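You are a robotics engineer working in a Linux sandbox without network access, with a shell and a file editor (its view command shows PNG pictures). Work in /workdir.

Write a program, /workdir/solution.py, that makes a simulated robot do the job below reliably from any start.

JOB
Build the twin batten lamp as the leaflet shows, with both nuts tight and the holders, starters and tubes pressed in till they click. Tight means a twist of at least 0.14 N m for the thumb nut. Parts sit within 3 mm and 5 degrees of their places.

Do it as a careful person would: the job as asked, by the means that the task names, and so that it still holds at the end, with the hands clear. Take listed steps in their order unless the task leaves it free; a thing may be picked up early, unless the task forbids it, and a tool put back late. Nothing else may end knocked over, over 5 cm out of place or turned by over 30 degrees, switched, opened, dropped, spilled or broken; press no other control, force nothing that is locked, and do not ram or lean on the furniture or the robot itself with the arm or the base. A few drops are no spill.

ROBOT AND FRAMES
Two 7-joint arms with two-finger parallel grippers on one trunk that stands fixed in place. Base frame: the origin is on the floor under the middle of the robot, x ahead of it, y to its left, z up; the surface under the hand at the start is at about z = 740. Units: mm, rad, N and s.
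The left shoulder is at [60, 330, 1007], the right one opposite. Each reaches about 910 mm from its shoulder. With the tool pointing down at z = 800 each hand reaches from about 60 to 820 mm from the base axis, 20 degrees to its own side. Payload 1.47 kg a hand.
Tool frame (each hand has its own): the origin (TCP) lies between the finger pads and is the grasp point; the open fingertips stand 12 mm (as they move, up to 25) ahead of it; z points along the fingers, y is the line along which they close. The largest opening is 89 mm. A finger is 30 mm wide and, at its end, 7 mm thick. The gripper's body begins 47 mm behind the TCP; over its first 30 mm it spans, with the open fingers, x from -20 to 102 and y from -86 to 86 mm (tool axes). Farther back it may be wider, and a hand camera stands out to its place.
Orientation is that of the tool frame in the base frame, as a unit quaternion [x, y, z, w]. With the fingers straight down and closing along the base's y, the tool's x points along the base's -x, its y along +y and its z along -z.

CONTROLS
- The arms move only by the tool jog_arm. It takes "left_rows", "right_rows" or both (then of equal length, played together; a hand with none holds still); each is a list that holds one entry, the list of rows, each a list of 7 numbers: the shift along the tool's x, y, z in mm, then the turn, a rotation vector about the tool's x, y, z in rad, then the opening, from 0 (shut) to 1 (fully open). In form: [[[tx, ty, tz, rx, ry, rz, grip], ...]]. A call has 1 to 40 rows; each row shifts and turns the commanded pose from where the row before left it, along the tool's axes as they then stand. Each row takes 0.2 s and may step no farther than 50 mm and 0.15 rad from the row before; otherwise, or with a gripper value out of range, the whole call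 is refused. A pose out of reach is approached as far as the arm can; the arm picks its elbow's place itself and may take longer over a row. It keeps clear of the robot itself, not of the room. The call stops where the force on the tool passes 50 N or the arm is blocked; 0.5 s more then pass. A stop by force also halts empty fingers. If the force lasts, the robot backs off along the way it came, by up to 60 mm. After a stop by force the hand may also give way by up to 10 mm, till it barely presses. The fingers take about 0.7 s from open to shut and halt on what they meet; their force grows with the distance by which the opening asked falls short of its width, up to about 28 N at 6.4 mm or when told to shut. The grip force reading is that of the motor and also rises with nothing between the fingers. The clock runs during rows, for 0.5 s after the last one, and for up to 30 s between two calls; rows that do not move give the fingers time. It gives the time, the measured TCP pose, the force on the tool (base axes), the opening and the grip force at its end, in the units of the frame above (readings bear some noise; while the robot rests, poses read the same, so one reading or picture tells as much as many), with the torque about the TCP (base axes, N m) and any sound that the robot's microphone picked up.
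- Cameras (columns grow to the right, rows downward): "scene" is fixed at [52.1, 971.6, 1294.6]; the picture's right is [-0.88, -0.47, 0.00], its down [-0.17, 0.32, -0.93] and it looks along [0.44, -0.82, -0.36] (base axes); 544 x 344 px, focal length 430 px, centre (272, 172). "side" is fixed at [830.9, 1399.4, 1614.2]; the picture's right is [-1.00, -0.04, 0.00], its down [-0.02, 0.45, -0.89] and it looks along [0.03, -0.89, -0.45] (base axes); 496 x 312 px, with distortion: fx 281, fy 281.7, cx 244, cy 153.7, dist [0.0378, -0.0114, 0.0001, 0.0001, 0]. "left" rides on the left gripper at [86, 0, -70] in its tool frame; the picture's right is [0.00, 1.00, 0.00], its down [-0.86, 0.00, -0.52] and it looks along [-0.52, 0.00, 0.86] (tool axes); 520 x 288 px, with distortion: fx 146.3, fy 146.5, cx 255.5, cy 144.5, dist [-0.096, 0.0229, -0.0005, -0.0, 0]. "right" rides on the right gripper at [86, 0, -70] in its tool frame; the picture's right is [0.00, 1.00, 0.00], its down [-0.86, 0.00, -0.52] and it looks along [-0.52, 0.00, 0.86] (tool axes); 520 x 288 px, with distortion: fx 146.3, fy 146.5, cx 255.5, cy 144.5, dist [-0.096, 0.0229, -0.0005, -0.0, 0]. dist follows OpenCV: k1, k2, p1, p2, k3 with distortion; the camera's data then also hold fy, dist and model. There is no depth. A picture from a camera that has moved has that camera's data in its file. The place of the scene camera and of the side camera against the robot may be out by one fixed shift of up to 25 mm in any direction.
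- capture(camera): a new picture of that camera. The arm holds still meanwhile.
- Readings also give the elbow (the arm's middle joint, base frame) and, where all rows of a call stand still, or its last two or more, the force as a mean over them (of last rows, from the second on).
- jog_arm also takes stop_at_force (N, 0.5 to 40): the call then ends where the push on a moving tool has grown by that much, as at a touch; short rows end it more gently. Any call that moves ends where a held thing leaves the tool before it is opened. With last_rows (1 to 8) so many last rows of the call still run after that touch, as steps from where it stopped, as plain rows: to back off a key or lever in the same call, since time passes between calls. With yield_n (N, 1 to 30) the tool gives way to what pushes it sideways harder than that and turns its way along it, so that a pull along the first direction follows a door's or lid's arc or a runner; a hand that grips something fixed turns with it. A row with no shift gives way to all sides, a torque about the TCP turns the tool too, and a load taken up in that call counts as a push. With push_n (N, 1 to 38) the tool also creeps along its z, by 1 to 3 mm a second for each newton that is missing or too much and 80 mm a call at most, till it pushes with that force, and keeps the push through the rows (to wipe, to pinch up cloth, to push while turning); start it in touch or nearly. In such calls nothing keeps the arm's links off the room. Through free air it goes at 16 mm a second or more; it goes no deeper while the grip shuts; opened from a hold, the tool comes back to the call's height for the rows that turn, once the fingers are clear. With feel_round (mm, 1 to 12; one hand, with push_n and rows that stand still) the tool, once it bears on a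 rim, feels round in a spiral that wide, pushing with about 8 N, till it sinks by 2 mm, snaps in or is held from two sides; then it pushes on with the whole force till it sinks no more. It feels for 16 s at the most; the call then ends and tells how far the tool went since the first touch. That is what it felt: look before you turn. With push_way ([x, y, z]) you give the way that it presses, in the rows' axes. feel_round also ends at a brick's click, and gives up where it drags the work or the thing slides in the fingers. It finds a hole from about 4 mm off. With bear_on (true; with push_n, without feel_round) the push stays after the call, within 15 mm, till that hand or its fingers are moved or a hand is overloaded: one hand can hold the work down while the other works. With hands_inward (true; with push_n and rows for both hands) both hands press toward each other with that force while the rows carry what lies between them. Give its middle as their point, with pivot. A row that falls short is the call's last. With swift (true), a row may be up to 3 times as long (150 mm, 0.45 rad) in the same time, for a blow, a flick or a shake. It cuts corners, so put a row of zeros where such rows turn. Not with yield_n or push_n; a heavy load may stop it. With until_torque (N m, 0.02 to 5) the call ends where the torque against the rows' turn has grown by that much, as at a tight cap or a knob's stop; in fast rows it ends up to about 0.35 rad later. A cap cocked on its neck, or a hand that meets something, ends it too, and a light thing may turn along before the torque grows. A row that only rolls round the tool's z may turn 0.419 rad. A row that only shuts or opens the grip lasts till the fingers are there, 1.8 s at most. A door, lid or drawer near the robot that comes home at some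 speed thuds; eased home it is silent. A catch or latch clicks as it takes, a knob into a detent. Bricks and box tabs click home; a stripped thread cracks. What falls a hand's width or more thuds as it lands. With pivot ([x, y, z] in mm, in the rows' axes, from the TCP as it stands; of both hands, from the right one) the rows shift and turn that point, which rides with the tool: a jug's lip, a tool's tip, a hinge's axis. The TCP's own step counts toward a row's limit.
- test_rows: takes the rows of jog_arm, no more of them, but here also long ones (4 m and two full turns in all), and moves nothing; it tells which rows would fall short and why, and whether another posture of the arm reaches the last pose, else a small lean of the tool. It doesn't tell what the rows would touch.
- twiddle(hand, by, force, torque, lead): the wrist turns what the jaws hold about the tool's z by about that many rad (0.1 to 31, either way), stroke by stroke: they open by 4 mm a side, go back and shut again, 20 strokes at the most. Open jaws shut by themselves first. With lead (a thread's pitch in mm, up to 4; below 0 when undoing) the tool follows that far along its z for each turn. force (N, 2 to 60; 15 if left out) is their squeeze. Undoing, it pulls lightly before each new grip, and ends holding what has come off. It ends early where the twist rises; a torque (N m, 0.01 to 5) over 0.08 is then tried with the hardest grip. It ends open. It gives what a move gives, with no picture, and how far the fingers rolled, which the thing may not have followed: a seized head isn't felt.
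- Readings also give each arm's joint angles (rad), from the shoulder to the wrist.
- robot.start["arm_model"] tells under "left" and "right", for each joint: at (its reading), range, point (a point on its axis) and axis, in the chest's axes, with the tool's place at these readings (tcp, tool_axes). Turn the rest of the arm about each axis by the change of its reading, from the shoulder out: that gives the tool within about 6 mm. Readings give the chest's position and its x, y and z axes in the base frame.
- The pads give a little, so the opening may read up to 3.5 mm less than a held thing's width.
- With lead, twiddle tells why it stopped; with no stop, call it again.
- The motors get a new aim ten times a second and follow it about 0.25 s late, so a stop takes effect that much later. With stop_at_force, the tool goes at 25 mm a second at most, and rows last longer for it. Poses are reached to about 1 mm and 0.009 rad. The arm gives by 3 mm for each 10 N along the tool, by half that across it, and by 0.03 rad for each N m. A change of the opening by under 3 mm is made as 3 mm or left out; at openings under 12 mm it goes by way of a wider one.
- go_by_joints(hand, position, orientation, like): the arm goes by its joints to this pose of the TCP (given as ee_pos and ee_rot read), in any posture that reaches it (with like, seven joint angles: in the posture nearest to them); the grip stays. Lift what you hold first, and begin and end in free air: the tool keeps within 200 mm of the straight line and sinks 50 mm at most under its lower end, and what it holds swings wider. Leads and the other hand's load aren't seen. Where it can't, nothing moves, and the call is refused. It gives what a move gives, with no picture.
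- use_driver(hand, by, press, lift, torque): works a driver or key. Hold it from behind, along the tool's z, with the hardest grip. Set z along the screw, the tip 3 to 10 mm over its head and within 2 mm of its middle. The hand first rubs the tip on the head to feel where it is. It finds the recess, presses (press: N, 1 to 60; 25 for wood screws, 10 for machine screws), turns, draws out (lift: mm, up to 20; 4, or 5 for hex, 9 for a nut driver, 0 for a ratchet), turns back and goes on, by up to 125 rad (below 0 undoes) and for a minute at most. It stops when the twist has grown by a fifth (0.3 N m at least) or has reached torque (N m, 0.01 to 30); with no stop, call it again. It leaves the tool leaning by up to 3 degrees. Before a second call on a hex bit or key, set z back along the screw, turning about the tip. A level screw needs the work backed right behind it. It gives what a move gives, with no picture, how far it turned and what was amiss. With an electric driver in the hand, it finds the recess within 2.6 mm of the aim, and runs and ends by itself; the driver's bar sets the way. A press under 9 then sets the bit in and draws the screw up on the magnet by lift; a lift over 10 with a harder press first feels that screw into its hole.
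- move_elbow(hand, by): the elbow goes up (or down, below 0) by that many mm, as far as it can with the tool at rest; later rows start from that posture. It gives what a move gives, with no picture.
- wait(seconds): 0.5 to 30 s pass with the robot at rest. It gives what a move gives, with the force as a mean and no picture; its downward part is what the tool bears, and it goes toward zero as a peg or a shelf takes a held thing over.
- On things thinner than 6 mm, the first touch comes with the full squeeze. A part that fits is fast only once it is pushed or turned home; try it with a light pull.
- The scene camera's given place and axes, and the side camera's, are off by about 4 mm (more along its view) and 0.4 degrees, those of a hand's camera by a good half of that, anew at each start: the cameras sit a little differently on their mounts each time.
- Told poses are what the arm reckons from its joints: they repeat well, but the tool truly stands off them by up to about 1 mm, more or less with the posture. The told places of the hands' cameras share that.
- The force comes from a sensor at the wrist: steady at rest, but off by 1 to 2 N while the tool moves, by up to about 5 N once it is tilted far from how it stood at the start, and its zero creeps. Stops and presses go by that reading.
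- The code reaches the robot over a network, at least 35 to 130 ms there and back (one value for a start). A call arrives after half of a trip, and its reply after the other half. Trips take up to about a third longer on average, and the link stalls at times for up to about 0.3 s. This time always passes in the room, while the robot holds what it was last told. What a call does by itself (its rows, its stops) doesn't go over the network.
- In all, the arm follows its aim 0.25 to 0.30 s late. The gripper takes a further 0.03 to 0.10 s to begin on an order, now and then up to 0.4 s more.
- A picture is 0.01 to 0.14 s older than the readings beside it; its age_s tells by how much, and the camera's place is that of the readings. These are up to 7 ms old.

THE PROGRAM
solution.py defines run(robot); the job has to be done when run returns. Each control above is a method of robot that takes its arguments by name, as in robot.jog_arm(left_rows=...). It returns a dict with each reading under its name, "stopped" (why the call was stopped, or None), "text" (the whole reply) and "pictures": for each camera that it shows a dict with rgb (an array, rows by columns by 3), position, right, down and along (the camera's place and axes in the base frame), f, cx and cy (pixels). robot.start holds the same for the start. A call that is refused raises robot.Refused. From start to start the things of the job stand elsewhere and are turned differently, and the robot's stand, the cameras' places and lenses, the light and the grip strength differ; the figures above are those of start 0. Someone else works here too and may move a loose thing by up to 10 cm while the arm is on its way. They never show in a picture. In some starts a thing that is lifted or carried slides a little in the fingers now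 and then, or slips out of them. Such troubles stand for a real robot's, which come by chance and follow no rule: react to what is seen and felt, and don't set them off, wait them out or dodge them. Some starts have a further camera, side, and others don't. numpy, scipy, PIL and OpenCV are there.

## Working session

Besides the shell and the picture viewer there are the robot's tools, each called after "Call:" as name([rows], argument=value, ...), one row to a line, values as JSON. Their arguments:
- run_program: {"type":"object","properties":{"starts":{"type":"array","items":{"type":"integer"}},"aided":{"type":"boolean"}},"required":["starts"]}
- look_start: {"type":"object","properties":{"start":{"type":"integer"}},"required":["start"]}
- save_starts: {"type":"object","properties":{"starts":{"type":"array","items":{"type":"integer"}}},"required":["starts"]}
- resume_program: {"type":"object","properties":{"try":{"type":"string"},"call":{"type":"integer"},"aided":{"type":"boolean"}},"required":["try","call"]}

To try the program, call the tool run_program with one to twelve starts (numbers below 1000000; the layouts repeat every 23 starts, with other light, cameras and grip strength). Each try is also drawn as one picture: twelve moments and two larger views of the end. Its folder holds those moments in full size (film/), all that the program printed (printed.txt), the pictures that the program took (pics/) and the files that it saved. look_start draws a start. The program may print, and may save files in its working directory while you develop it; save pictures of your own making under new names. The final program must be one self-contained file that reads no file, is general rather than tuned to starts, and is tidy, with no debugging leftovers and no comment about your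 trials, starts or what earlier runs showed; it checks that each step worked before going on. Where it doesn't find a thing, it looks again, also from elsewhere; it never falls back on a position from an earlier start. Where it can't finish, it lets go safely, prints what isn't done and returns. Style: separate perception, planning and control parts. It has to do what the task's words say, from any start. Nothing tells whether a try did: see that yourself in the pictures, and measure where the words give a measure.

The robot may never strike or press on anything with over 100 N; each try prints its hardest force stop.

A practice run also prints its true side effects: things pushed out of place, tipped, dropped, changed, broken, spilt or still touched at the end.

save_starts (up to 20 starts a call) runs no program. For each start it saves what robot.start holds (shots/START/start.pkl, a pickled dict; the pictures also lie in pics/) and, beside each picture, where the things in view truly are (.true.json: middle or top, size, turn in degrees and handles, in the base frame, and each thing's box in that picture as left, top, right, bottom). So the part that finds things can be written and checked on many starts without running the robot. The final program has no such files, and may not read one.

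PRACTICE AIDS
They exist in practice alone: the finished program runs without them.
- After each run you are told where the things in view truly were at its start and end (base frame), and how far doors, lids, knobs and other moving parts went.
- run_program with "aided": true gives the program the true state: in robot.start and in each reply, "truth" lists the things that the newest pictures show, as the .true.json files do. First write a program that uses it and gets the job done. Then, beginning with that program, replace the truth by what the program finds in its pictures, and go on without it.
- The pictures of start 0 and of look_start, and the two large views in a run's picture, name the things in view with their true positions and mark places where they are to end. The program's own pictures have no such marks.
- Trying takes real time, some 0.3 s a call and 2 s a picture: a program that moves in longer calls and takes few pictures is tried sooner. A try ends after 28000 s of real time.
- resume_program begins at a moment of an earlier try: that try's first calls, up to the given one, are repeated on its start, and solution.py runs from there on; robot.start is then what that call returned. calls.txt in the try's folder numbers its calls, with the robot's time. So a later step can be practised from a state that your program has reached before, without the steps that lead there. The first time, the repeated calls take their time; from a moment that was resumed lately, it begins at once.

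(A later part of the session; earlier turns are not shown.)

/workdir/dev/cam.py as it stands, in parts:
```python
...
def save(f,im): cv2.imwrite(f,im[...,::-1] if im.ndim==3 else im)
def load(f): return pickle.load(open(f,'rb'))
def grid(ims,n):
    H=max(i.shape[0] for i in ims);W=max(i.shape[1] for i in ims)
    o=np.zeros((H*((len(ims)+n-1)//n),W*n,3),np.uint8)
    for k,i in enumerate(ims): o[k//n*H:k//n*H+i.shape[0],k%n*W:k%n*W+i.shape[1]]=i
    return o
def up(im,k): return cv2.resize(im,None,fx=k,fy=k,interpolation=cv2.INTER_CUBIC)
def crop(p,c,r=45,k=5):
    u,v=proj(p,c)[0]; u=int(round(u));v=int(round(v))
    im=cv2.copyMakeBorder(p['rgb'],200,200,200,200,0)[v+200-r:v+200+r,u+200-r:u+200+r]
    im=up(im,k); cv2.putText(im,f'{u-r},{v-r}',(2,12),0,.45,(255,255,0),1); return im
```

View /tmp/a.png

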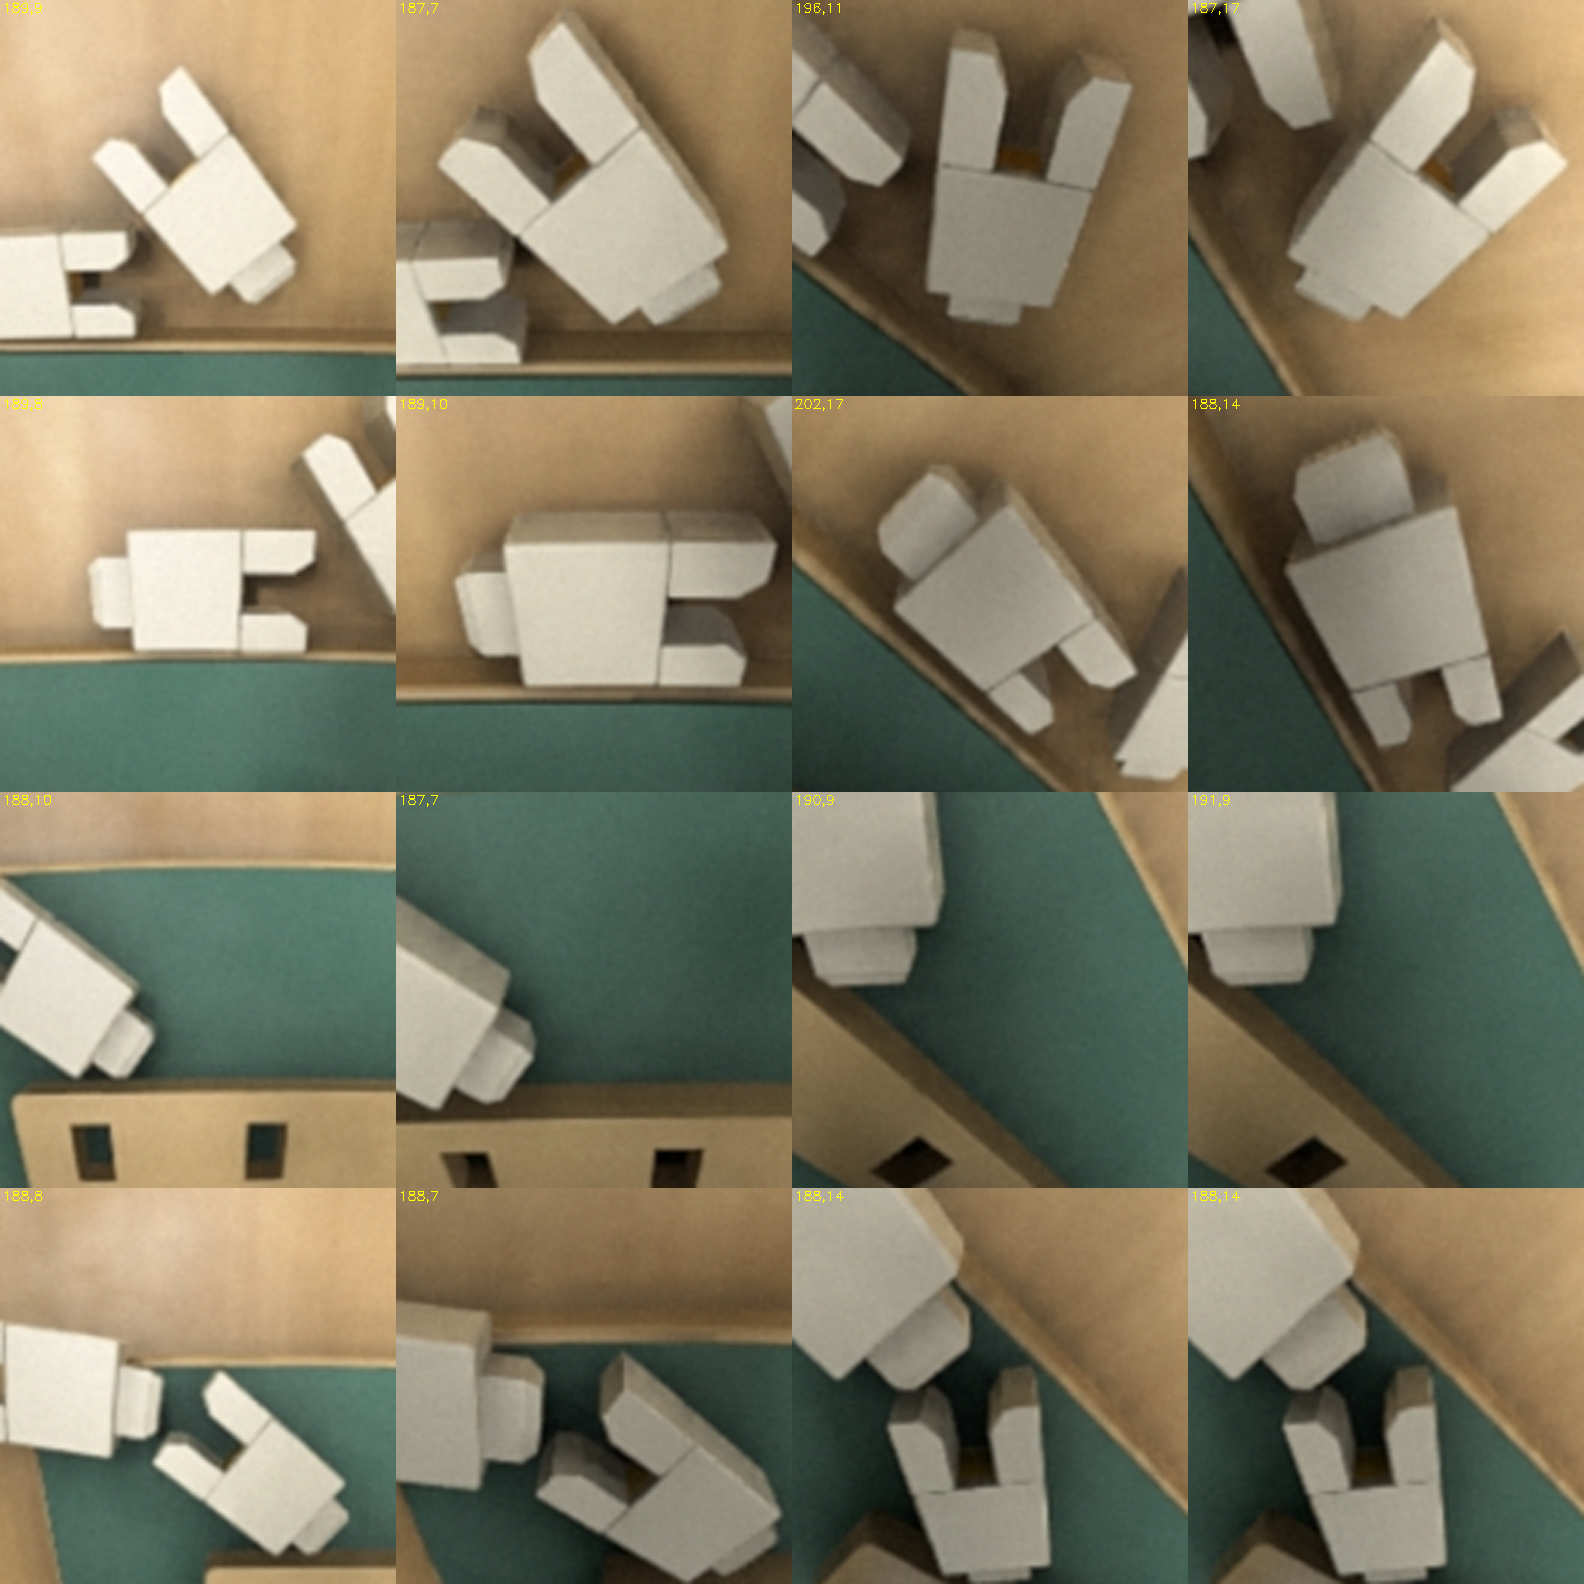

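```bash
cd /workdir; head -14 runs/004_start0/calls.txt; python3 - <<'E'
import sys,glob; sys.path.insert(0,'dev')
from cam import *
L=lambda n:load(f'runs/004_start0/cap_{n}.pkl')
for n in 'h0_0 h0_1 h0_2 h0_top h3_0 h2_0 s0_0 tubeR_top n0_0 tubeL_top'.split():
    r=L(n)['read']; print(n,list(r.keys()),[(x['name'][:8],x['centre'],x['yaw']) for x in r['truth'] if 'batten' in x['name'] or 'nut' in x['name']])
ims=[]
for nm,c in (('s0',[645,-315,764]),('s1',[681,-223,764]),('n0',[569,441,763]),('n1',[606,338,763])):
    for k in ('top','0','1','2'): ims.append(crop(L(f'{nm}_{k}'),c,50,4))
save('/tmp/a.png',grid(ims,4))
E
```

```text
1 1.9 s jog_arm
2 2.7 s jog_arm
3 4.8 s jog_arm
4 5.8 s jog_arm
5 7.0 s wait
6 7.1 s capture
7 9.1 s jog_arm
8 10.3 s wait
9 10.5 s capture
10 12.3 s jog_arm
11 13.4 s wait
12 13.6 s capture
13 16.5 s jog_arm
14 17.6 s wait
h0_0 ['stopped', 'text', 'taken', 'truth'] [('thumb nu', [584.0, 476.0, 764.0], 110.0), ('thumb nu', [617.0, 371.0, 763.0], 123.0), ('batten t', [545.0, 60.0, 767.0], -90.0), ('batten k', [600.0, 60.0, 755.0], -90.0), ('batten l', [870.0, 60.0, 873.0], -90.0)]
h0_1 ['stopped', 'text', 'taken', 'truth'] [('thumb nu', [581.0, 475.0, 763.0], 173.0), ('thumb nu', [617.0, 371.0, 763.0], 123.0), ('batten t', [546.0, 61.0, 767.0], -90.0), ('batten k', [600.0, 60.0, 755.0], -90.0), ('batten l', [870.0, 60.0, 873.0], -90.0)]
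h0_2 ['stopped', 'text', 'taken', 'truth'] [('thumb nu', [581.0, 475.0, 763.0], 173.0), ('thumb nu', [617.0, 371.0, 763.0], 123.0), ('batten t', [546.0, 61.0, 767.0], -90.0), ('batten k', [600.0, 60.0, 755.0], -90.0)]
h0_top ['stopped', 'text', 'taken', 'truth'] [('thumb nu', [581.0, 475.0, 763.0], 173.0), ('thumb nu', [617.0, 371.0, 763.0], 123.0), ('batten t', [546.0, 61.0, 767.0], -90.0), ('batten k', [600.0, 60.0, 755.0], -90.0), ('batten l', [870.0, 60.0, 873.0], -90.0)]
h3_0 ['stopped', 'text', 'taken', 'truth'] [('thumb nu', [581.0, 475.0, 763.0], 173.0), ('thumb nu', [617.0, 371.0, 763.0], 123.0), ('batten t', [545.0, 60.0, 767.0], -90.0), ('batten k', [600.0, 60.0, 755.0], -90.0), ('batten l', [870.0, 60.0, 873.0], -90.0)]
h2_0 ['stopped', 'text', 'taken', 'truth'] [('thumb nu', [569.0, 441.0, 763.0], 174.0), ('thumb nu', [606.0, 338.0, 763.0], 123.0), ('batten t', [539.0, 26.0, 767.0], -89.0), ('batten k', [594.0, 27.0, 755.0], -89.0)]
s0_0 ['stopped', 'text', 'taken', 'truth'] [('thumb nu', [569.0, 441.0, 763.0], 174.0), ('thumb nu', [606.0, 338.0, 763.0], 123.0), ('batten k', [594.0, 27.0, 755.0], -89.0), ('batten t', [539.0, 26.0, 767.0], -89.0), ('batten l', [870.0, 60.0, 873.0], -90.0)]
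tubeR_top ['stopped', 'text', 'taken', 'truth'] [('thumb nu', [569.0, 441.0, 763.0], 174.0), ('thumb nu', [606.0, 338.0, 763.0], 123.0), ('batten l', [870.0, 60.0, 873.0], -90.0), ('batten k', [594.0, 27.0, 755.0], -89.0), ('batten t', [538.0, 27.0, 767.0], -89.0)]
n0_0 ['stopped', 'text', 'taken', 'truth'] [('thumb nu', [569.0, 441.0, 763.0], 174.0), ('thumb nu', [606.0, 338.0, 763.0], 123.0), ('batten t', [538.0, 27.0, 767.0], -89.0)]
tubeL_top ['stopped', 'text', 'taken', 'truth'] [('thumb nu', [569.0, 441.0, 763.0], 174.0), ('thumb nu', [606.0, 338.0, 763.0], 123.0), ('batten l', [870.0, 60.0, 873.0], -90.0), ('batten k', [594.0, 27.0, 755.0], -89.0), ('batten t', [538.0, 27.0, 767.0], -89.0)]
```

View /tmp/a.png

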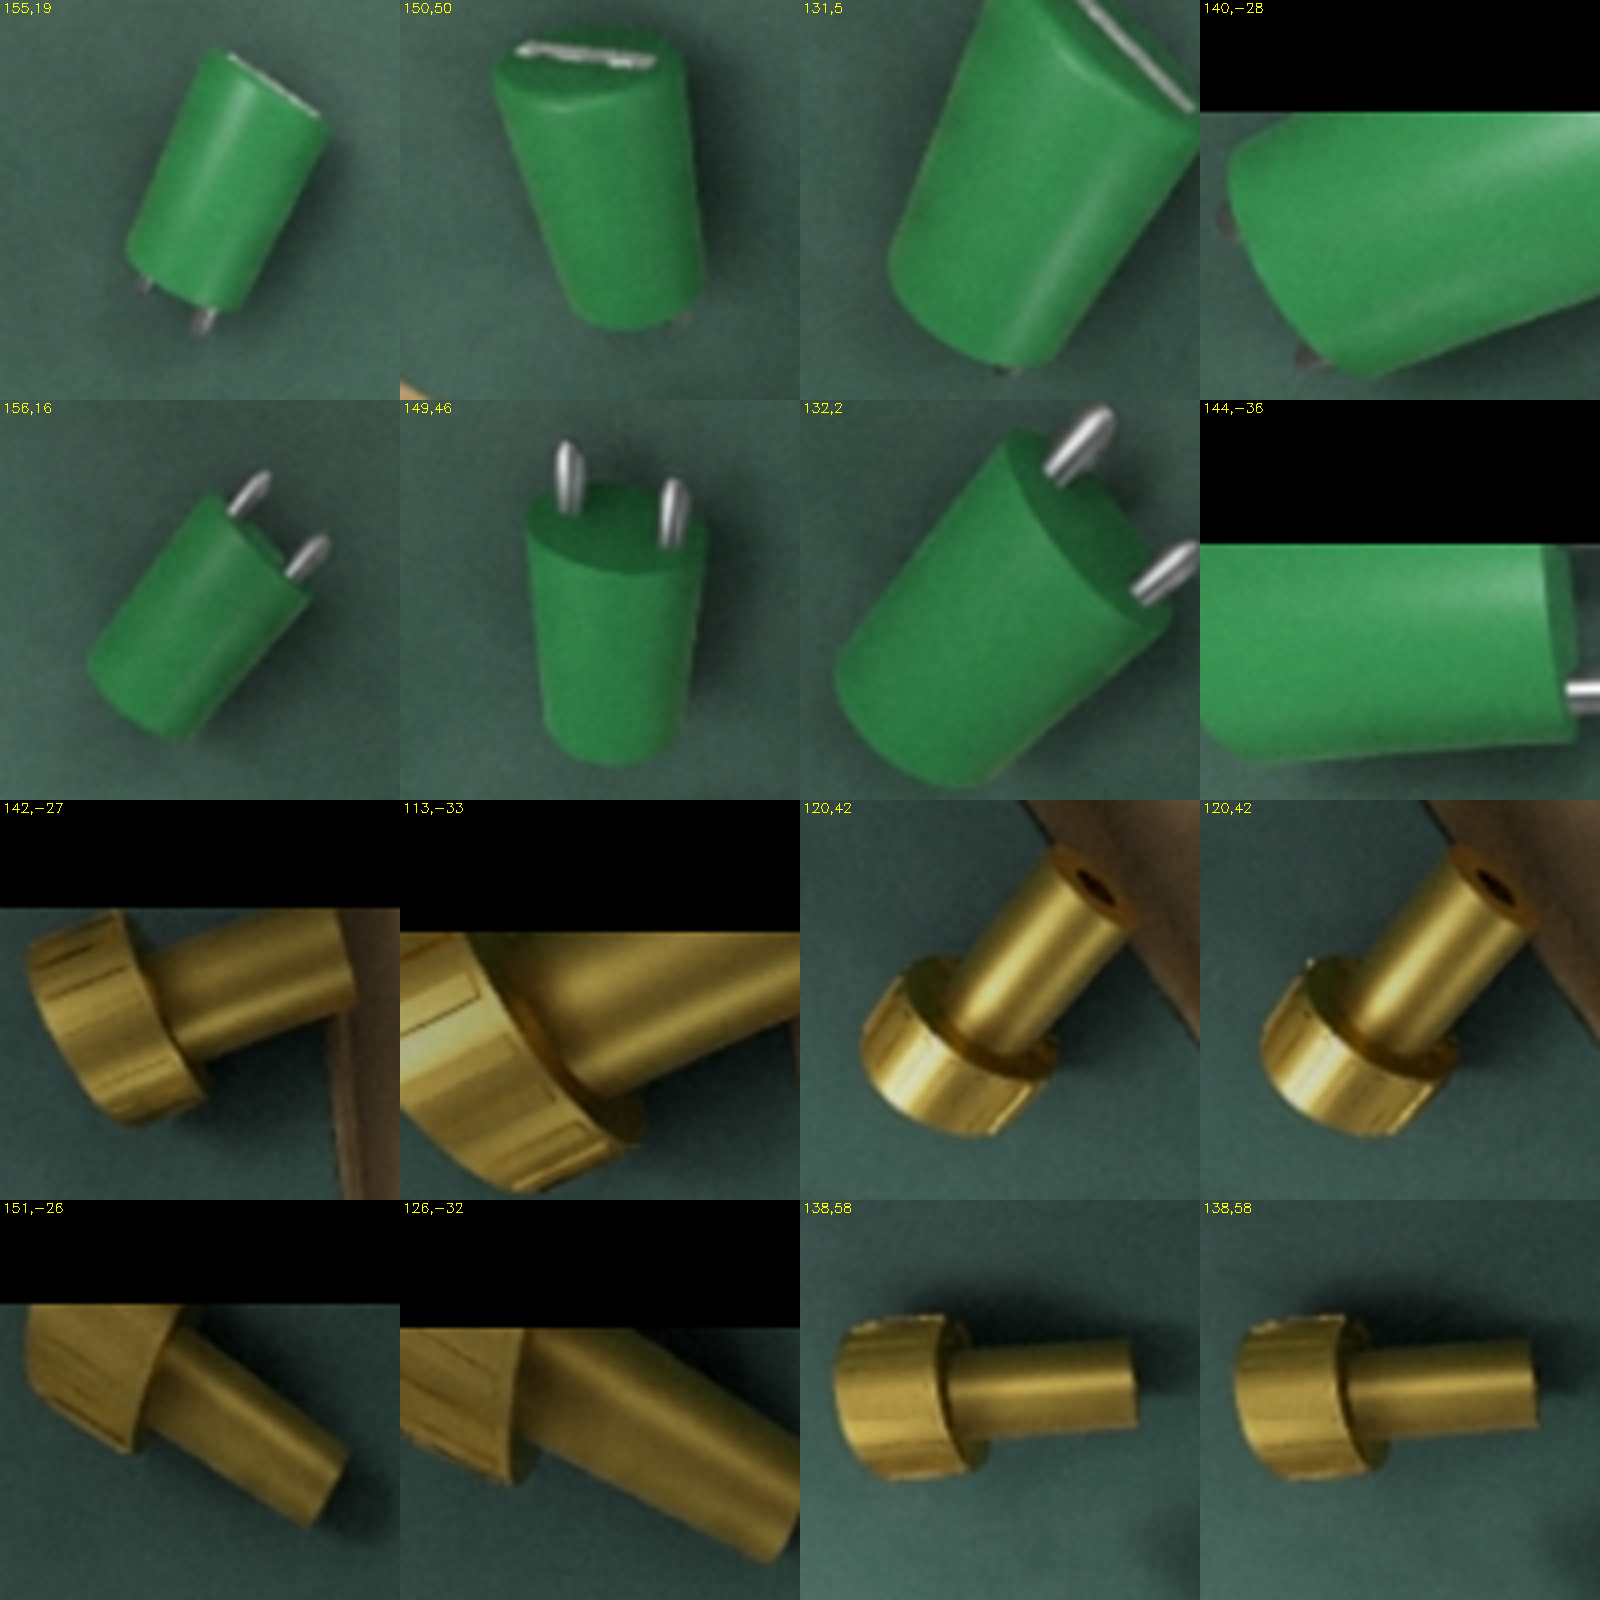

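```bash
cd /workdir; python3 - <<'E'
import sys,glob; sys.path.insert(0,'dev')
from cam import *
L=lambda n:load(f'runs/004_start0/cap_{n}.pkl')
ims=[up(L(n)['rgb'][:200,60:460],2) for n in 'rack_top slotR_0 sockR_0 studR_1 tubeR_0 tubeR_1 drv_top drv_1'.split()]
save('/tmp/a.png',grid(ims,2))
E
```

```text
(no output)
```

View /tmp/a.png

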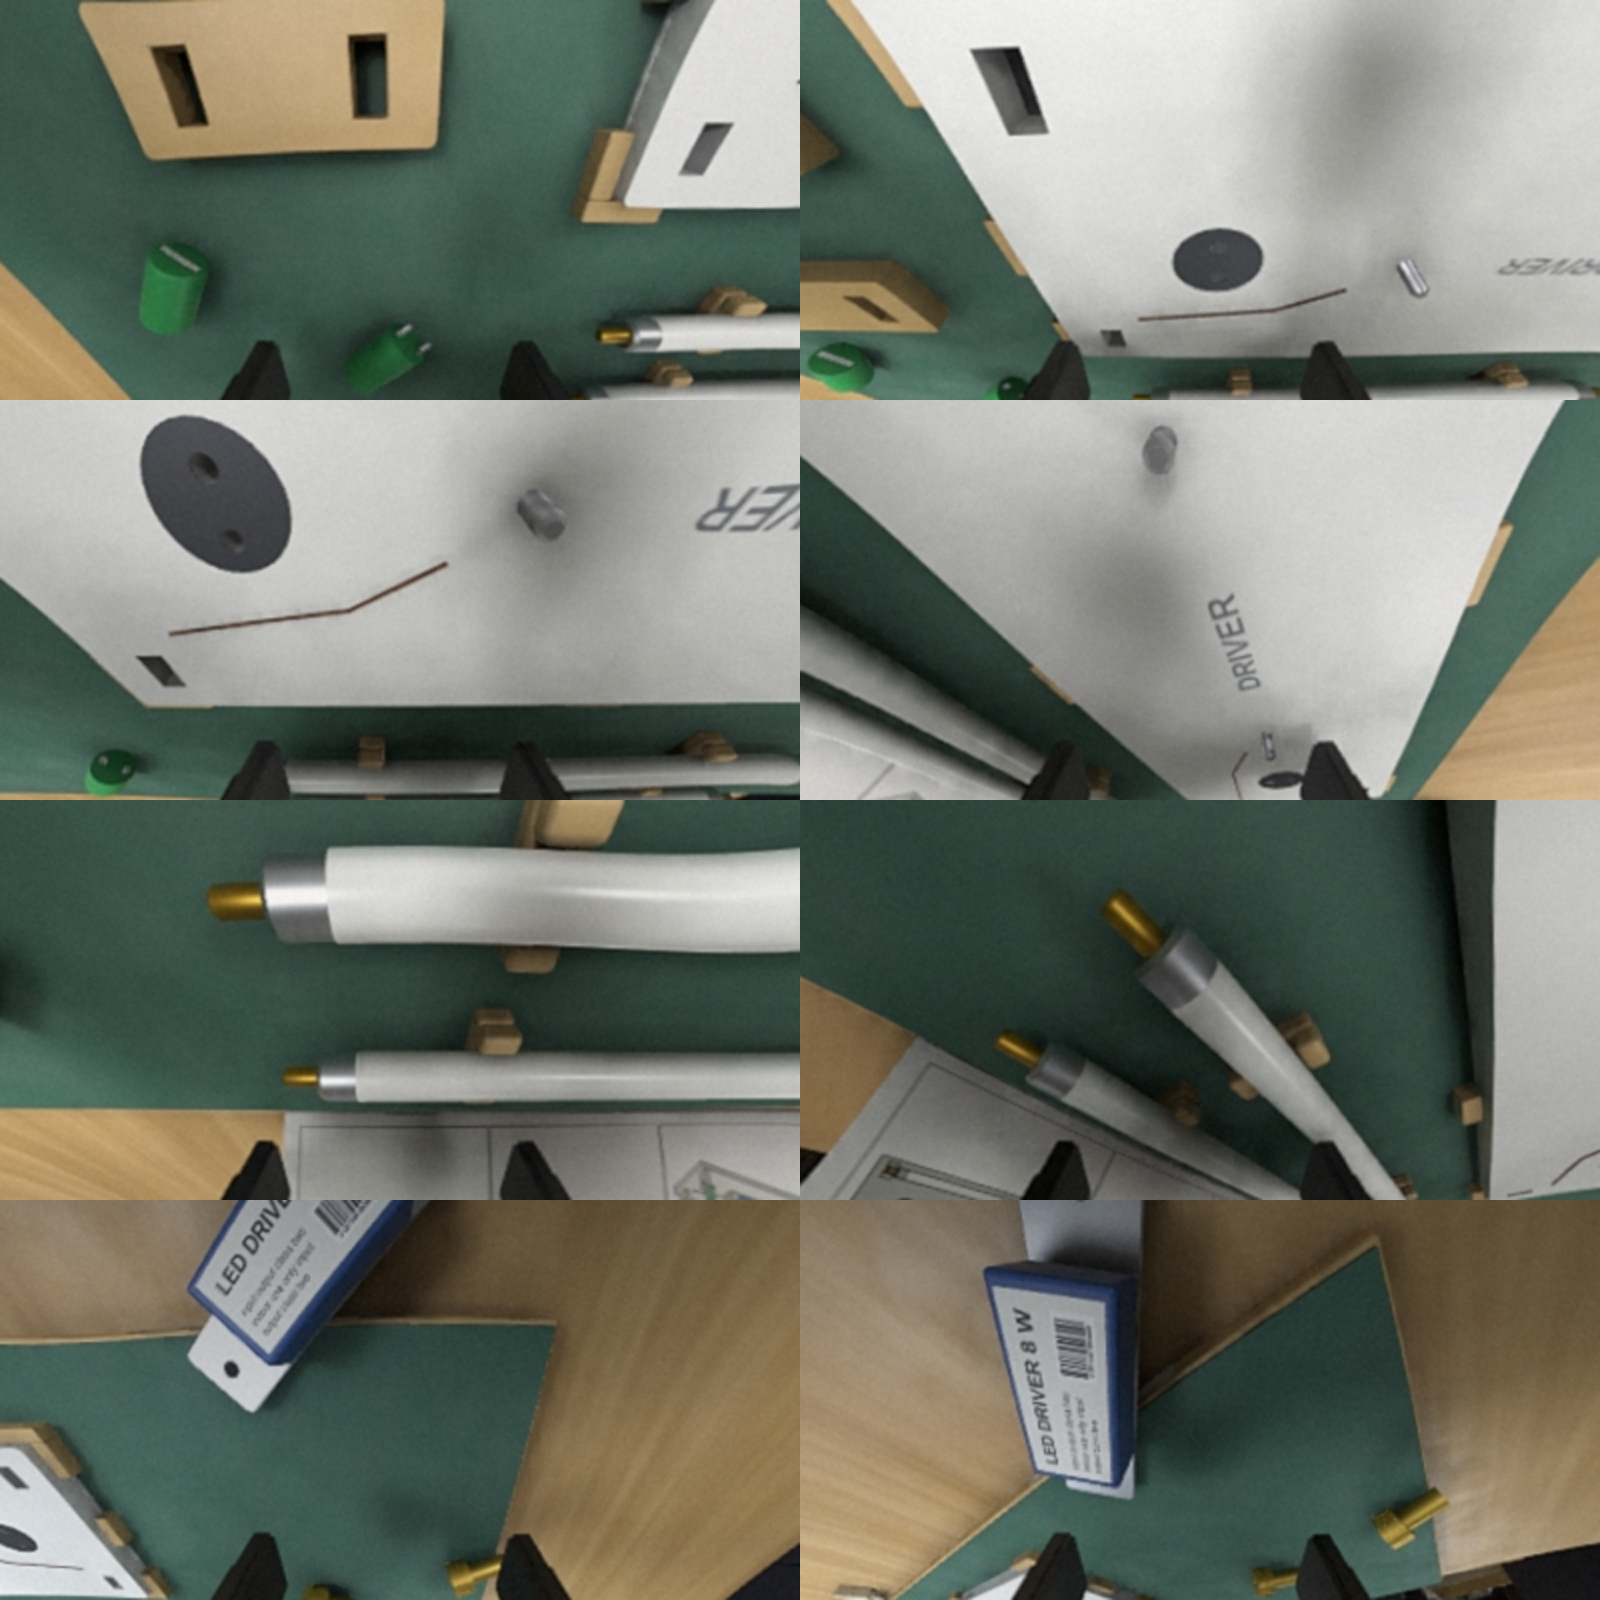

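```bash
mkdir -p /workdir/src; cd /workdir; cat > src/a_geometry.py <<'E'
import itertools
import re

import cv2
import numpy as np
from scipy import ndimage
from scipy.spatial import ConvexHull
from scipy.spatial.transform import Rotation

# ======================================================================================
# Geometry (mm and rad; a pose is a 4 x 4 matrix)
# ======================================================================================

X, Y, Z = np.eye(3)
HANDS = ("left", "right")
SIDE = {"left": 1.0, "right": -1.0}
OTHER = {"left": "right", "right": "left"}
rad = np.radians


def unit(v):
    v = np.asarray(v, float)
    return v / np.maximum(np.linalg.norm(v, axis=-1, keepdims=True), 1e-12)


def dot(a, b):
    return np.sum(a * b, axis=-1)


def turn(axis, angle):
    """Rotation matrix about a unit axis; an array of angles gives a stack of matrices."""
    k = np.array([[0, -axis[2], axis[1]], [axis[2], 0, -axis[0]], [-axis[1], axis[0], 0]])
    angle = np.asarray(angle, float)[..., None, None]
    return np.eye(3) + np.sin(angle) * k + (1 - np.cos(angle)) * (k @ k)


def angle_about(axis, a, b):
    """The angle that turns a to b about an axis."""
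    return np.arctan2(dot(np.cross(a, b), axis), dot(a, b) - dot(a, axis) * dot(b, axis))


def angle_between(a, b):
    return np.arccos(np.clip(dot(unit(a), unit(b)), -1, 1))


def axes_from(z, y):
    """Axes with the given z, and with y as near to the given one as it can be."""
    z = unit(z)
    y = unit(y - z * dot(z, y)[..., None])
    return np.stack([np.cross(y, z), y, z], axis=-1)


def pose(position=(0, 0, 0), axes=None):
    out = np.eye(4)
    out[:3, 3] = position
    if axes is not None:
        out[:3, :3] = axes
    return out


def inverse(t):
    return pose(-t[:3, :3].T @ t[:3, 3], t[:3, :3].T)


def apply(t, points):
    return np.asarray(points, float) @ t[:3, :3].T + t[:3, 3]


def shifted(t, by):
    return pose(t[:3, 3] + by, t[:3, :3])


def twist(six):
    """The pose given by a shift and a rotation vector."""
    return pose(six[:3], Rotation.from_rotvec(six[3:]).as_matrix())


def untwist(t):
    return np.r_[t[:3, 3], Rotation.from_matrix(t[:3, :3]).as_rotvec()]


def gap_between(a, b):
    """Distance and angle between two poses."""
    six = untwist(inverse(a) @ b)
    return np.linalg.norm(six[:3]), np.linalg.norm(six[3:])


def pointing_down(yaw, lean=0.0):
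    """Tool axes with the camera toward the heading yaw; lean > 0 lowers the camera."""
    return turn(Z, yaw) @ turn(Y, lean) @ np.diag([1.0, -1.0, -1.0])

E
cat > src/e_kinematics.py <<'E'

# ======================================================================================
# Planning: arm kinematics
# ======================================================================================


class Kinematics:
    """One arm, from the robot's own model: a ball shoulder, an elbow and an offset wrist."""

    def __init__(self, model, chest):
        self.range = np.array(model["range"], float)
        self.points = apply(chest, model["point"])
        self.axes = unit(np.array(model["axis"]) @ chest[:3, :3].T)
        tool_axes = np.array(model["tool_axes"], float)
        self.tool = chest @ pose(model["tcp"], axes_from(tool_axes[2], tool_axes[1]))
        links = self.links(-np.array(model["at"]))
        self.points = np.array([apply(t, p) for t, p in zip(links, self.points)])
        self.axes = np.array([t[:3, :3] @ a for t, a in zip(links, self.axes)])
        self.tool = links[6] @ self.tool
        self.shoulder, self.elbow, self.wrist = self.points[[0, 3, 4]]

    def links(self, joints):
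        """How each link is displaced at these joint angles (one set, or a stack)."""
        total, out = np.eye(4), []
        for i in range(7):
            step = np.zeros(joints.shape[:-1] + (4, 4))
            step[..., :3, :3] = turn(self.axes[i], joints[..., i])
            step[..., :3, 3] = self.points[i] - step[..., :3, :3] @ self.points[i]
            step[..., 3, 3] = 1
            total = total @ step
            out.append(total)
        return out

    def forward(self, joints):
        return self.links(joints)[6] @ self.tool

    def balls(self, joints):
        """Centres and radii of balls that cover the arm from the elbow to the flange."""
        links = self.links(joints)
        bend = self.wrist + self.axes[4] * dot(self.elbow - self.wrist, self.axes[4])
        flange = self.points[6]
        knuckle = flange + self.axes[6] * dot(self.wrist - flange, self.axes[6])
        cover = [(2, self.elbow, 90), (3, bend, 80), (3, (2 * bend + self.wrist) / 3, 60),
                 (3, (bend + 2 * self.wrist) / 3, 65), (3, self.wrist, 70),
                 (5, knuckle, 55), (5, (knuckle + flange) / 2, 45)]
        centres = [links[i][..., :3, :3] @ p + links[i][..., :3, 3] for i, p, _ in cover]
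        return np.stack(centres, axis=-2), np.array([r for _, _, r in cover], float)

    def postures(self, target, margin=0.12):
        """All joint sets, finely sampled, that put the tool at the target."""
        a, moved = self.axes, target @ inverse(self.tool)
        q7 = np.tile(np.arange(self.range[6, 0] + margin, self.range[6, 1] - margin, 0.025), 2)
        branch = np.repeat([1.0, -1.0], len(q7) // 2)
        back = turn(a[6], -q7)
        reach = apply(moved, back @ (self.wrist - self.points[6]) + self.points[6]) - self.shoulder
        axis6 = back @ a[5] @ moved[:3, :3].T
        upper, fore = self.elbow - self.shoulder, self.wrist - self.elbow
        bend = (dot(reach, reach) - upper @ upper - fore @ fore) / (
            2 * np.linalg.norm(upper) * np.linalg.norm(fore))
        q4 = angle_about(a[3], fore, upper) + np.arccos(np.clip(bend, -1, 1))
        elbow = turn(a[3], q4)
        line0, axis5_0, line = unit(upper + elbow @ fore), elbow @ a[4], unit(reach)
        along, skew = dot(axis5_0, line0), dot(axis6, line)
        swivel = -along * skew / np.sqrt(np.maximum((1 - along ** 2) * (1 - skew ** 2), 1e-12))
        ok = (np.abs(bend) < 0.975) & (np.abs(swivel) < 1)
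        q4, q7, branch, elbow, line0, axis5_0, line, axis6, swivel = (
            v[ok] for v in (q4, q7, branch, elbow, line0, axis5_0, line, axis6, swivel))
        frame = axes_from(line, axis6)
        across = (swivel[:, None] * frame[..., 1]
                  + (branch * np.sqrt(1 - swivel ** 2))[:, None] * frame[..., 0])
        ball = axes_from(line, across) @ axes_from(line0, axis5_0).transpose(0, 2, 1)
        axis3, axis5 = ball @ a[2], ball @ elbow @ a[4]
        q2 = -angle_between(axis3, a[2])
        q1 = angle_about(a[0], turn(a[1], q2) @ a[2], axis3)
        q3 = angle_about(axis3, turn(a[0], q1) @ a[1], ball @ a[1])
        q5 = angle_about(axis5, ball @ elbow @ a[5], axis6)
        q6 = angle_about(axis6, axis5 * np.sign(a[4] @ a[6]), moved[:3, :3] @ a[6])
        joints = np.stack([q1, q2, q3, q4, q5, q6, q7], axis=-1)
        inside = (joints > self.range[:, 0] + margin) & (joints < self.range[:, 1] - margin)
        return joints[inside.all(axis=1)]

E
cat > dev/t_kin.py <<'E'
import pickle,time
exec(open('src/a_geometry.py').read()+open('src/e_kinematics.py').read())
np.set_printoptions(precision=3,suppress=True,linewidth=160)
s=pickle.load(open('shots/0/start.pkl','rb'))
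chest=pose(s['chest position'],np.array(s['chest axes']).T)
for h in HANDS:
    k=Kinematics(s['arm_model'][h],chest)
    print(k.axes,k.points)
    for n in (1,2,7):
        o=pickle.load(open(f'shots/{n}/start.pkl','rb'))
        print(k.forward(np.array(o[h+'_joint angles']))[:3,3],o[h+'_ee_pos'],o[h+'_joint angles'])
    T=pose([600,SIDE[h]*100,800],pointing_down(-SIDE[h]*rad(90),-rad(70)))
    t=time.time();Q=k.postures(T);print(time.time()-t,len(Q),np.abs(k.forward(Q)-T).max())
    print(np.c_[Q,k.balls(Q)[0][:,[0,4],2]][::14])
k=Kinematics(s['arm_model']['left'],chest)
T=k.forward(np.array([2.618, -1.442, -1.529, 1.248, -1.819, 1.269, -2.372]));print(T[:3,3],Rotation.from_matrix(T[:3,:3]).as_quat())
E
python3 dev/t_kin.py
```

```text
[[ 0.  0. -1.]
 [ 0.  1.  0.]
 [-0. -0. -1.]
 [ 0.  1. -0.]
 [-0. -0. -1.]
 [ 0.  1. -0.]
 [-0. -0. -1.]] [[  59.966  329.888 1006.9  ]
 [  59.966  329.888 1006.9  ]
 [  59.943  329.903 1299.862]
 [ 112.383  329.882 1299.874]
 [  34.82   329.891 1642.441]
 [  34.82   329.891 1642.441]
 [ -41.178  329.92  1739.481]]
[ 362.295  148.69  1089.746] [362.4, 148.6, 1089.6] [1.072, -0.468, -0.405, 2.093, -0.18, 1.487, -2.421]
[ 442.521  139.033 1020.742] [441.9, 138.6, 1020.8] [1.335, -0.251, -0.789, 2.066, -0.187, 1.258, -2.52]
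[ 350.308  605.981 1046.067] [350.1, 605.8, 1045.9] [-0.923, -0.269, 0.143, 2.089, 0.038, 1.319, 2.344]
0.0011963844299316406 97 0.05104738907209594
[[  -2.538   -0.923    2.424    1.789    1.774    1.678   -2.509 1152.063  941.992]
 [  -2.139   -1.592    1.764    1.863    2.565    2.272   -2.159  990.738  924.03 ]
 [   2.844   -1.448   -2.524    0.932   -2.479   -1.127    1.041 1000.461  848.248]
 [   2.675   -1.778   -1.59     0.912    2.668   -1.093    1.591  945.691  885.805]
 [   2.488   -1.009   -2.283    1.842    0.791    0.777   -2.284 1134.06   931.146]
 [   2.269   -1.306   -2.01     1.887    0.227    0.608   -1.934 1061.973  909.798]
 [   2.165   -1.572   -1.877    1.884   -0.296    0.618   -1.584  990.686  885.37 ]]
[[ 0.  0.  1.]
 [ 0.  1. -0.]
 [-0.  0.  1.]
 [ 0.  1.  0.]
 [-0.  0.  1.]
 [ 0.  1. -0.]
 [-0.  0.  1.]] [[  59.834 -330.112 1006.9  ]
 [  59.834 -330.112 1006.9  ]
 [  59.815 -330.149 1299.91 ]
 [ 112.282 -330.166 1299.91 ]
 [  34.744 -330.045 1642.429]
 [  34.744 -330.045 1642.429]
 [ -41.236 -330.08  1739.461]]
[ 354.631 -166.928 1093.833] [354.5, -166.9, 1094.3] [1.105, -0.539, -0.435, 2.121, -0.22, 1.518, -2.403]
[ 589.163 -296.498 1006.49 ] [589.5, -296.2, 1006.6] [-1.045, 0.653, 1.478, 1.663, -0.656, 1.442, -2.634]
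[ 345.518 -184.392 1102.091] [345.7, -184.5, 1102.7] [1.049, -0.586, -0.401, 2.133, -0.218, 1.557, -2.429]
0.0009865760803222656 97 0.09268001895111411
[[   2.842   -0.809   -2.727    1.801    1.178    1.045   -2.459 1174.363  939.858]
 [   2.351   -1.169   -2.109    1.87     0.497    0.662   -2.109 1096.718  921.114]
 [   2.212   -1.436   -1.94     1.891   -0.033    0.595   -1.759 1027.498  897.898]
 [   2.126   -1.732   -1.801    1.864   -0.569    0.684   -1.409  948.028  873.045]
 [  -2.198   -1.386    1.893    1.836    2.303    2.14    -2.309 1044.459  932.493]
 [  -2.103   -1.806    1.659    1.885    2.876    2.357   -1.959  934.013  911.492]
 [   2.75    -1.558   -2.169    0.896   -2.9     -1.068    1.241  981.005  861.209]]
[812.561 206.836 895.249] [0.001 0.966 0.002 0.257]
```

```bash
cd /workdir; cat > dev/base2.py <<'E'
import pickle,time
np.set_printoptions(precision=3,suppress=True,linewidth=200)
CAM=np.array([86.,0,-70])
class Bot:
    def __init__(s,robot):
        s.r=robot; s.last=st=robot.start; s.grip={h:min(1,st[h+'_opening']/88.7) for h in HANDS}; s.n=0
        for h in HANDS:
            if st[h+'_grip_force']>10: s.grip[h]=0
        chest=pose(st['chest position'],np.array(st['chest axes']).T)
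        am=st.get('arm_model') or pickle.load(open('/workdir/shots/0/start.pkl','rb'))['arm_model']
        s.k={h:Kinematics(am[h],chest) for h in HANDS}
    def pose(s,h): return pose(s.last[h+'_ee_pos'],Rotation.from_quat(s.last[h+'_ee_rot']).as_matrix())
    def q(s,h): return np.array(s.last[h+'_joint angles'])
    def best(s,h,T):
        k=s.k[h];Q=k.postures(T);c,r=k.balls(Q)
        cost=np.sum(np.maximum(0,.5-np.minimum(Q-k.range[:,0],k.range[:,1]-Q))**2,1)*10+np.maximum(0,1200-c[:,0,2])/100+np.maximum(0,930-c[:,4,2])/50+.1*Q[:,4]**2+.1*(Q[:,0]-1)**2
        return Q[np.argmin(cost)]
    def go(s,h,T,q=None):
        q=s.best(h,T) if q is None else q; t0=s.last['time']
        s.last=s.r.go_by_joints(hand=h,position=T[:3,3].tolist(),orientation=Rotation.from_matrix(T[:3,:3]).as_quat().tolist(),like=q.tolist())
        print('go',h,T[:3,3],'dt %.1f'%(s.last['time']-t0),'err',untwist(inverse(T)@s.pose(h)),'q',q,'dq',np.abs(s.q(h)-q).max().round(3),s.note())
    def note(s): return (s.last['stopped'],s.last['text'].split('chest axes')[1].split('\n')[1:])
    def rows(s,h,T,step=40,trn=.13,grip=None,frm=None):
        A=s.pose(h) if frm is None else frm; g=s.grip[h] if grip is None else grip
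        six=untwist(inverse(A)@T); n=max(1,int(np.ceil(max(np.linalg.norm(six[:3])/step,np.linalg.norm(six[3:])/trn))))
        return [[*map(float,Rotation.from_rotvec(-six[3:]*i/n).apply(six[:3]/n)),*map(float,six[3:]/n),g] for i in range(n)]
    def jog(s,h,rows,**k):
        s.last=s.r.jog_arm(**{h+'_rows':[rows]},**k); s.grip[h]=rows[-1][6]; return s.last
    def move(s,h,T,step=40,trn=.13,grip=None,**k):
        rows=s.rows(h,T,step,trn,grip)
        for i in range(0,len(rows),40):
            r=s.jog(h,rows[i:i+40],**k)
            if r['stopped']: break
        return r
    def by(s,h,d,**k): return s.move(h,shifted(s.pose(h),np.array(d,float)),**k)
    def setgrip(s,h,mm): return s.jog(h,[[0,0,0,0,0,0,min(1,mm/88.7)]])
    def wait(s,t=.5): s.last=s.r.wait(seconds=t)
    def cap(s,h,name=None):
        r=s.r.capture(camera=h); s.n+=1
        d=dict(r['pictures'][h]); d['read']={k:v for k,v in s.last.items() if k!='pictures'}; d['truth']=r.get('truth'); d['hand']=h
        pickle.dump(d,open(f'cap_{name or s.n}.pkl','wb'))
        return d
    def show(s,h,tag=''):
        r=s.last; print(tag,'t',r['time'],'p',r[h+'_ee_pos'],'F',r[h+'_wrist_force'],'T',r[h+'_ft_torque'],'open',r[h+'_opening'],r[h+'_grip_force'],'elb',r[h+'_elbow'],s.note(),{k:v for k,v in r.items() if not k.startswith(('left','right','chest')) and k not in('text','time','truth','pictures','stopped','arm_model')})
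def viewpose(c,yaw,lean,dist,ang):
    R=pointing_down(rad(yaw),rad(lean)); d=R@np.array([-np.sin(rad(ang)),0,np.cos(rad(ang))])
    return pose(np.array(c,float)-d*dist-R@CAM,R)
E
cat > dev/e3.py <<'E'
def run(robot):
    b=Bot(robot)
    park={h:pose([250,SIDE[h]*560,980],pointing_down(SIDE[h]*rad(50))) for h in HANDS}
    for h in HANDS: b.go(h,park[h])
    for h in HANDS:
        s=SIDE[h]; n=0
        for c,yaw,lean,dist,ang in (([545,60,766],0,0,220,15),([545,60+s*60,766],-s*90,0,200,20),([545,60+s*60,766],s*90,0,200,20),([545,60+s*60,766],-s*170,0,200,20),([545,60+s*110,766],0,-15,140,15),([545,60+s*110,766],s*90,-25,140,25),([545,60+s*110,766],s*90,-65,170,45),([545,60+s*110,766],-s*170,0,140,10)):
            b.go(h,viewpose(c,yaw,lean,dist,ang)); b.cap(h,f'{h}_tray{n}a'); b.wait(); b.show(h,'w'); b.cap(h,f'{h}_tray{n}'); n+=1
        if h=='left':
            for i in range(3): b.jog(h,[[0,0,0,0,0,0,1]]*5); b.show(h,'zero')
            for i in range(4): b.jog(h,[[0,0,-10,0,0,0,1]]); b.show(h,'up10')
            for i in range(4): b.jog(h,[[0,0.3,0,0,0,0,1]]); b.show(h,'y.3')
            for w in (60,40,24,12,0): b.setgrip(h,w); b.show(h,'grip'); b.cap(h,f'fing{w}')
            b.setgrip(h,89)
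            L=(('n0',[581,475,763]),('n1',[617,371,763]),('drv',[416,386,775]),('tube',[690,190,770]))
        else: L=(('rack',[540,-230,764]),('h0',[404,-128,750]),('h2',[461,-311,764]),('s1',[686,-190,765]))
        for nm,c in L:
            for k,(yaw,lean,ang) in enumerate(((0,-15,15),(s*80,0,25),(-s*80,0,25))):
                b.go(h,viewpose(c,yaw,lean,140 if nm!='rack' else 190,ang)); b.wait(); b.cap(h,f'{nm}_{k}')
        b.by(h,[0,0,100]); b.go(h,park[h])
E
cat > dev/x.sh <<'E'
cd /workdir; cat src/a_geometry.py src/e_kinematics.py dev/base2.py "$@" > solution.py
E
sh dev/x.sh dev/e3.py
```

```text
(no output)
```

Call:
run_program(starts=[0], aided=true)

```text
start 0: the program crashed; ended at 185 s after 118 calls; force stops 0; side effects: none; picture: runs/005_start0/film.png
truly, at the start (base frame, mm): lamp driver middle [416.0, 386.0, 764.0], turned 149.0 degrees; thumb nut middle [584.0, 476.0, 764.0], turned 110.0 degrees; thumb nut middle [620.0, 369.0, 764.0], turned 58.0 degrees; tube holder middle [404.0, -128.0, 747.0], turned 40.0 degrees; tube holder middle [441.0, -359.0, 761.0], turned 124.0 degrees; tube holder middle [461.0, -311.0, 761.0], turned 52.0 degrees; tube holder middle [421.0, -169.0, 747.0], turned -89.0 degrees; starter middle [648.0, -281.0, 765.0], turned -117.0 degrees; starter middle [686.0, -190.0, 765.0], turned -141.0 degrees; light tube middle [668.0, 60.0, 770.0], turned -90.0 degrees; light tube middle [720.0, 60.0, 770.0], turned -90.0 degrees; batten tray middle [545.0, 60.0, 767.0], turned -90.0 degrees; batten kit board middle [600.0, 60.0, 755.0], turned -90.0 degrees
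truly, at the end (base frame, mm): lamp driver middle [416.0, 386.0, 764.0], turned 149.0 degrees; thumb nut middle [584.0, 476.0, 764.0], turned 110.0 degrees; thumb nut middle [620.0, 369.0, 764.0], turned 58.0 degrees; tube holder middle [404.0, -128.0, 747.0], turned 40.0 degrees; tube holder middle [441.0, -359.0, 761.0], turned 124.0 degrees; tube holder middle [461.0, -311.0, 761.0], turned 52.0 degrees; tube holder middle [421.0, -169.0, 747.0], turned -89.0 degrees; starter middle [686.0, -190.0, 765.0], turned -141.0 degrees; light tube middle [668.0, 60.0, 770.0], turned -90.0 degrees; light tube middle [720.0, 60.0, 770.0], turned -90.0 degrees; batten tray middle [545.0, 60.0, 767.0], turned -90.0 degrees; batten kit board middle [600.0, 60.0, 755.0], turned -90.0 degrees; batten leaflet middle [870.0, 60.0, 873.0], turned -90.0 degrees
001] q [-1.706 -0.782  1.997  1.661  0.756  1.208 -1.459] dq 0.003 (None, [])
w t 156.6 p [545.1, -17.5, 883.5] F [0.2, -0.3, 0.0] T [0.05, 0.04, 0.0] open 88.7 0.1 elb [138.2, -116.0, 1198.8] (None, []) {}
go right [545.     17.596 883.939] dt 4.6 err [ 0.296 -0.2    0.039  0.    -0.003 -0.003] q [-1.776 -0.764  2.128  1.567  0.682  1.199  1.791] dq 0.06 (None, [])
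w t 162.4 p [545.2, 17.3, 884.0] F [0.0, 0.1, 0.0] T [-0.01, 0.01, 0.0] open 88.7 0.0 elb [145.0, -113.0, 1193.1] (None, []) {}
go right [562.329  -3.056 883.939] dt 5.9 err [ 0.183 -0.28  -0.661  0.004  0.002 -0.   ] q [-2.098 -0.588  2.547  1.58   0.359  1.085 -2.609] dq 0.058 (None, [])
w t 169.5 p [562.0, -3.3, 884.4] F [0.0, 0.0, 0.2] T [0.0, 0.01, -0.01] open 88.7 0.1 elb [181.9, -166.9, 1224.0] (None, []) {}
go right [480.048 -50.    816.127] dt 6.3 err [-0.465 -0.2    0.007 -0.002 -0.001 -0.002] q [ 2.579 -0.713 -1.869  2.195 -1.222  0.875  1.466] dq 0.004 (None, [])
w t 177.0 p [479.8, -50.0, 816.4] F [0.1, -0.1, 0.0] T [0.02, 0.02, 0.01] open 88.7 0.2 elb [258.0, -395.8, 1219.0] (None, []) {}
go right [545.     -1.641 806.213] dt 6.2 err [ 0.151 -0.6    0.526 -0.002 -0.003 -0.002] q [-2.049 -0.885  2.583  1.34   0.084  1.282  2.191] dq 0.099 (None, [])
w t 184.4 p [545.4, -2.0, 806.1] F [-0.3, 0.3, -0.8] T [-0.1, -0.05, 0.02] open 88.7 0.1 elb [193.9, -107.1, 1152.1] (None, []) {}
Traceback (most recent call last):
  File "solution.py", line 227, in run
    b.go(h,viewpose(c,yaw,lean,dist,ang)); b.cap(h,f'{h}_tray{n}a'); b.wait(); b.show(h,'w'); b.cap(h,f'{h}_tray{n}'); n+=1
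    ~~~~^^^^^^^^^^^^^^^^^^^^^^^^^^^^^^^^^
  File "solution.py", line 191, in go
    q=s.best(h,T) if q is None else q; t0=s.last['time']
      ~~~~~~^^^^^
  File "solution.py", line 189, in best
    return Q[np.argmin(cost)]
             ~~~~~~~~~^^^^^^
ValueError: attempt to get argmin of an empty sequence
```

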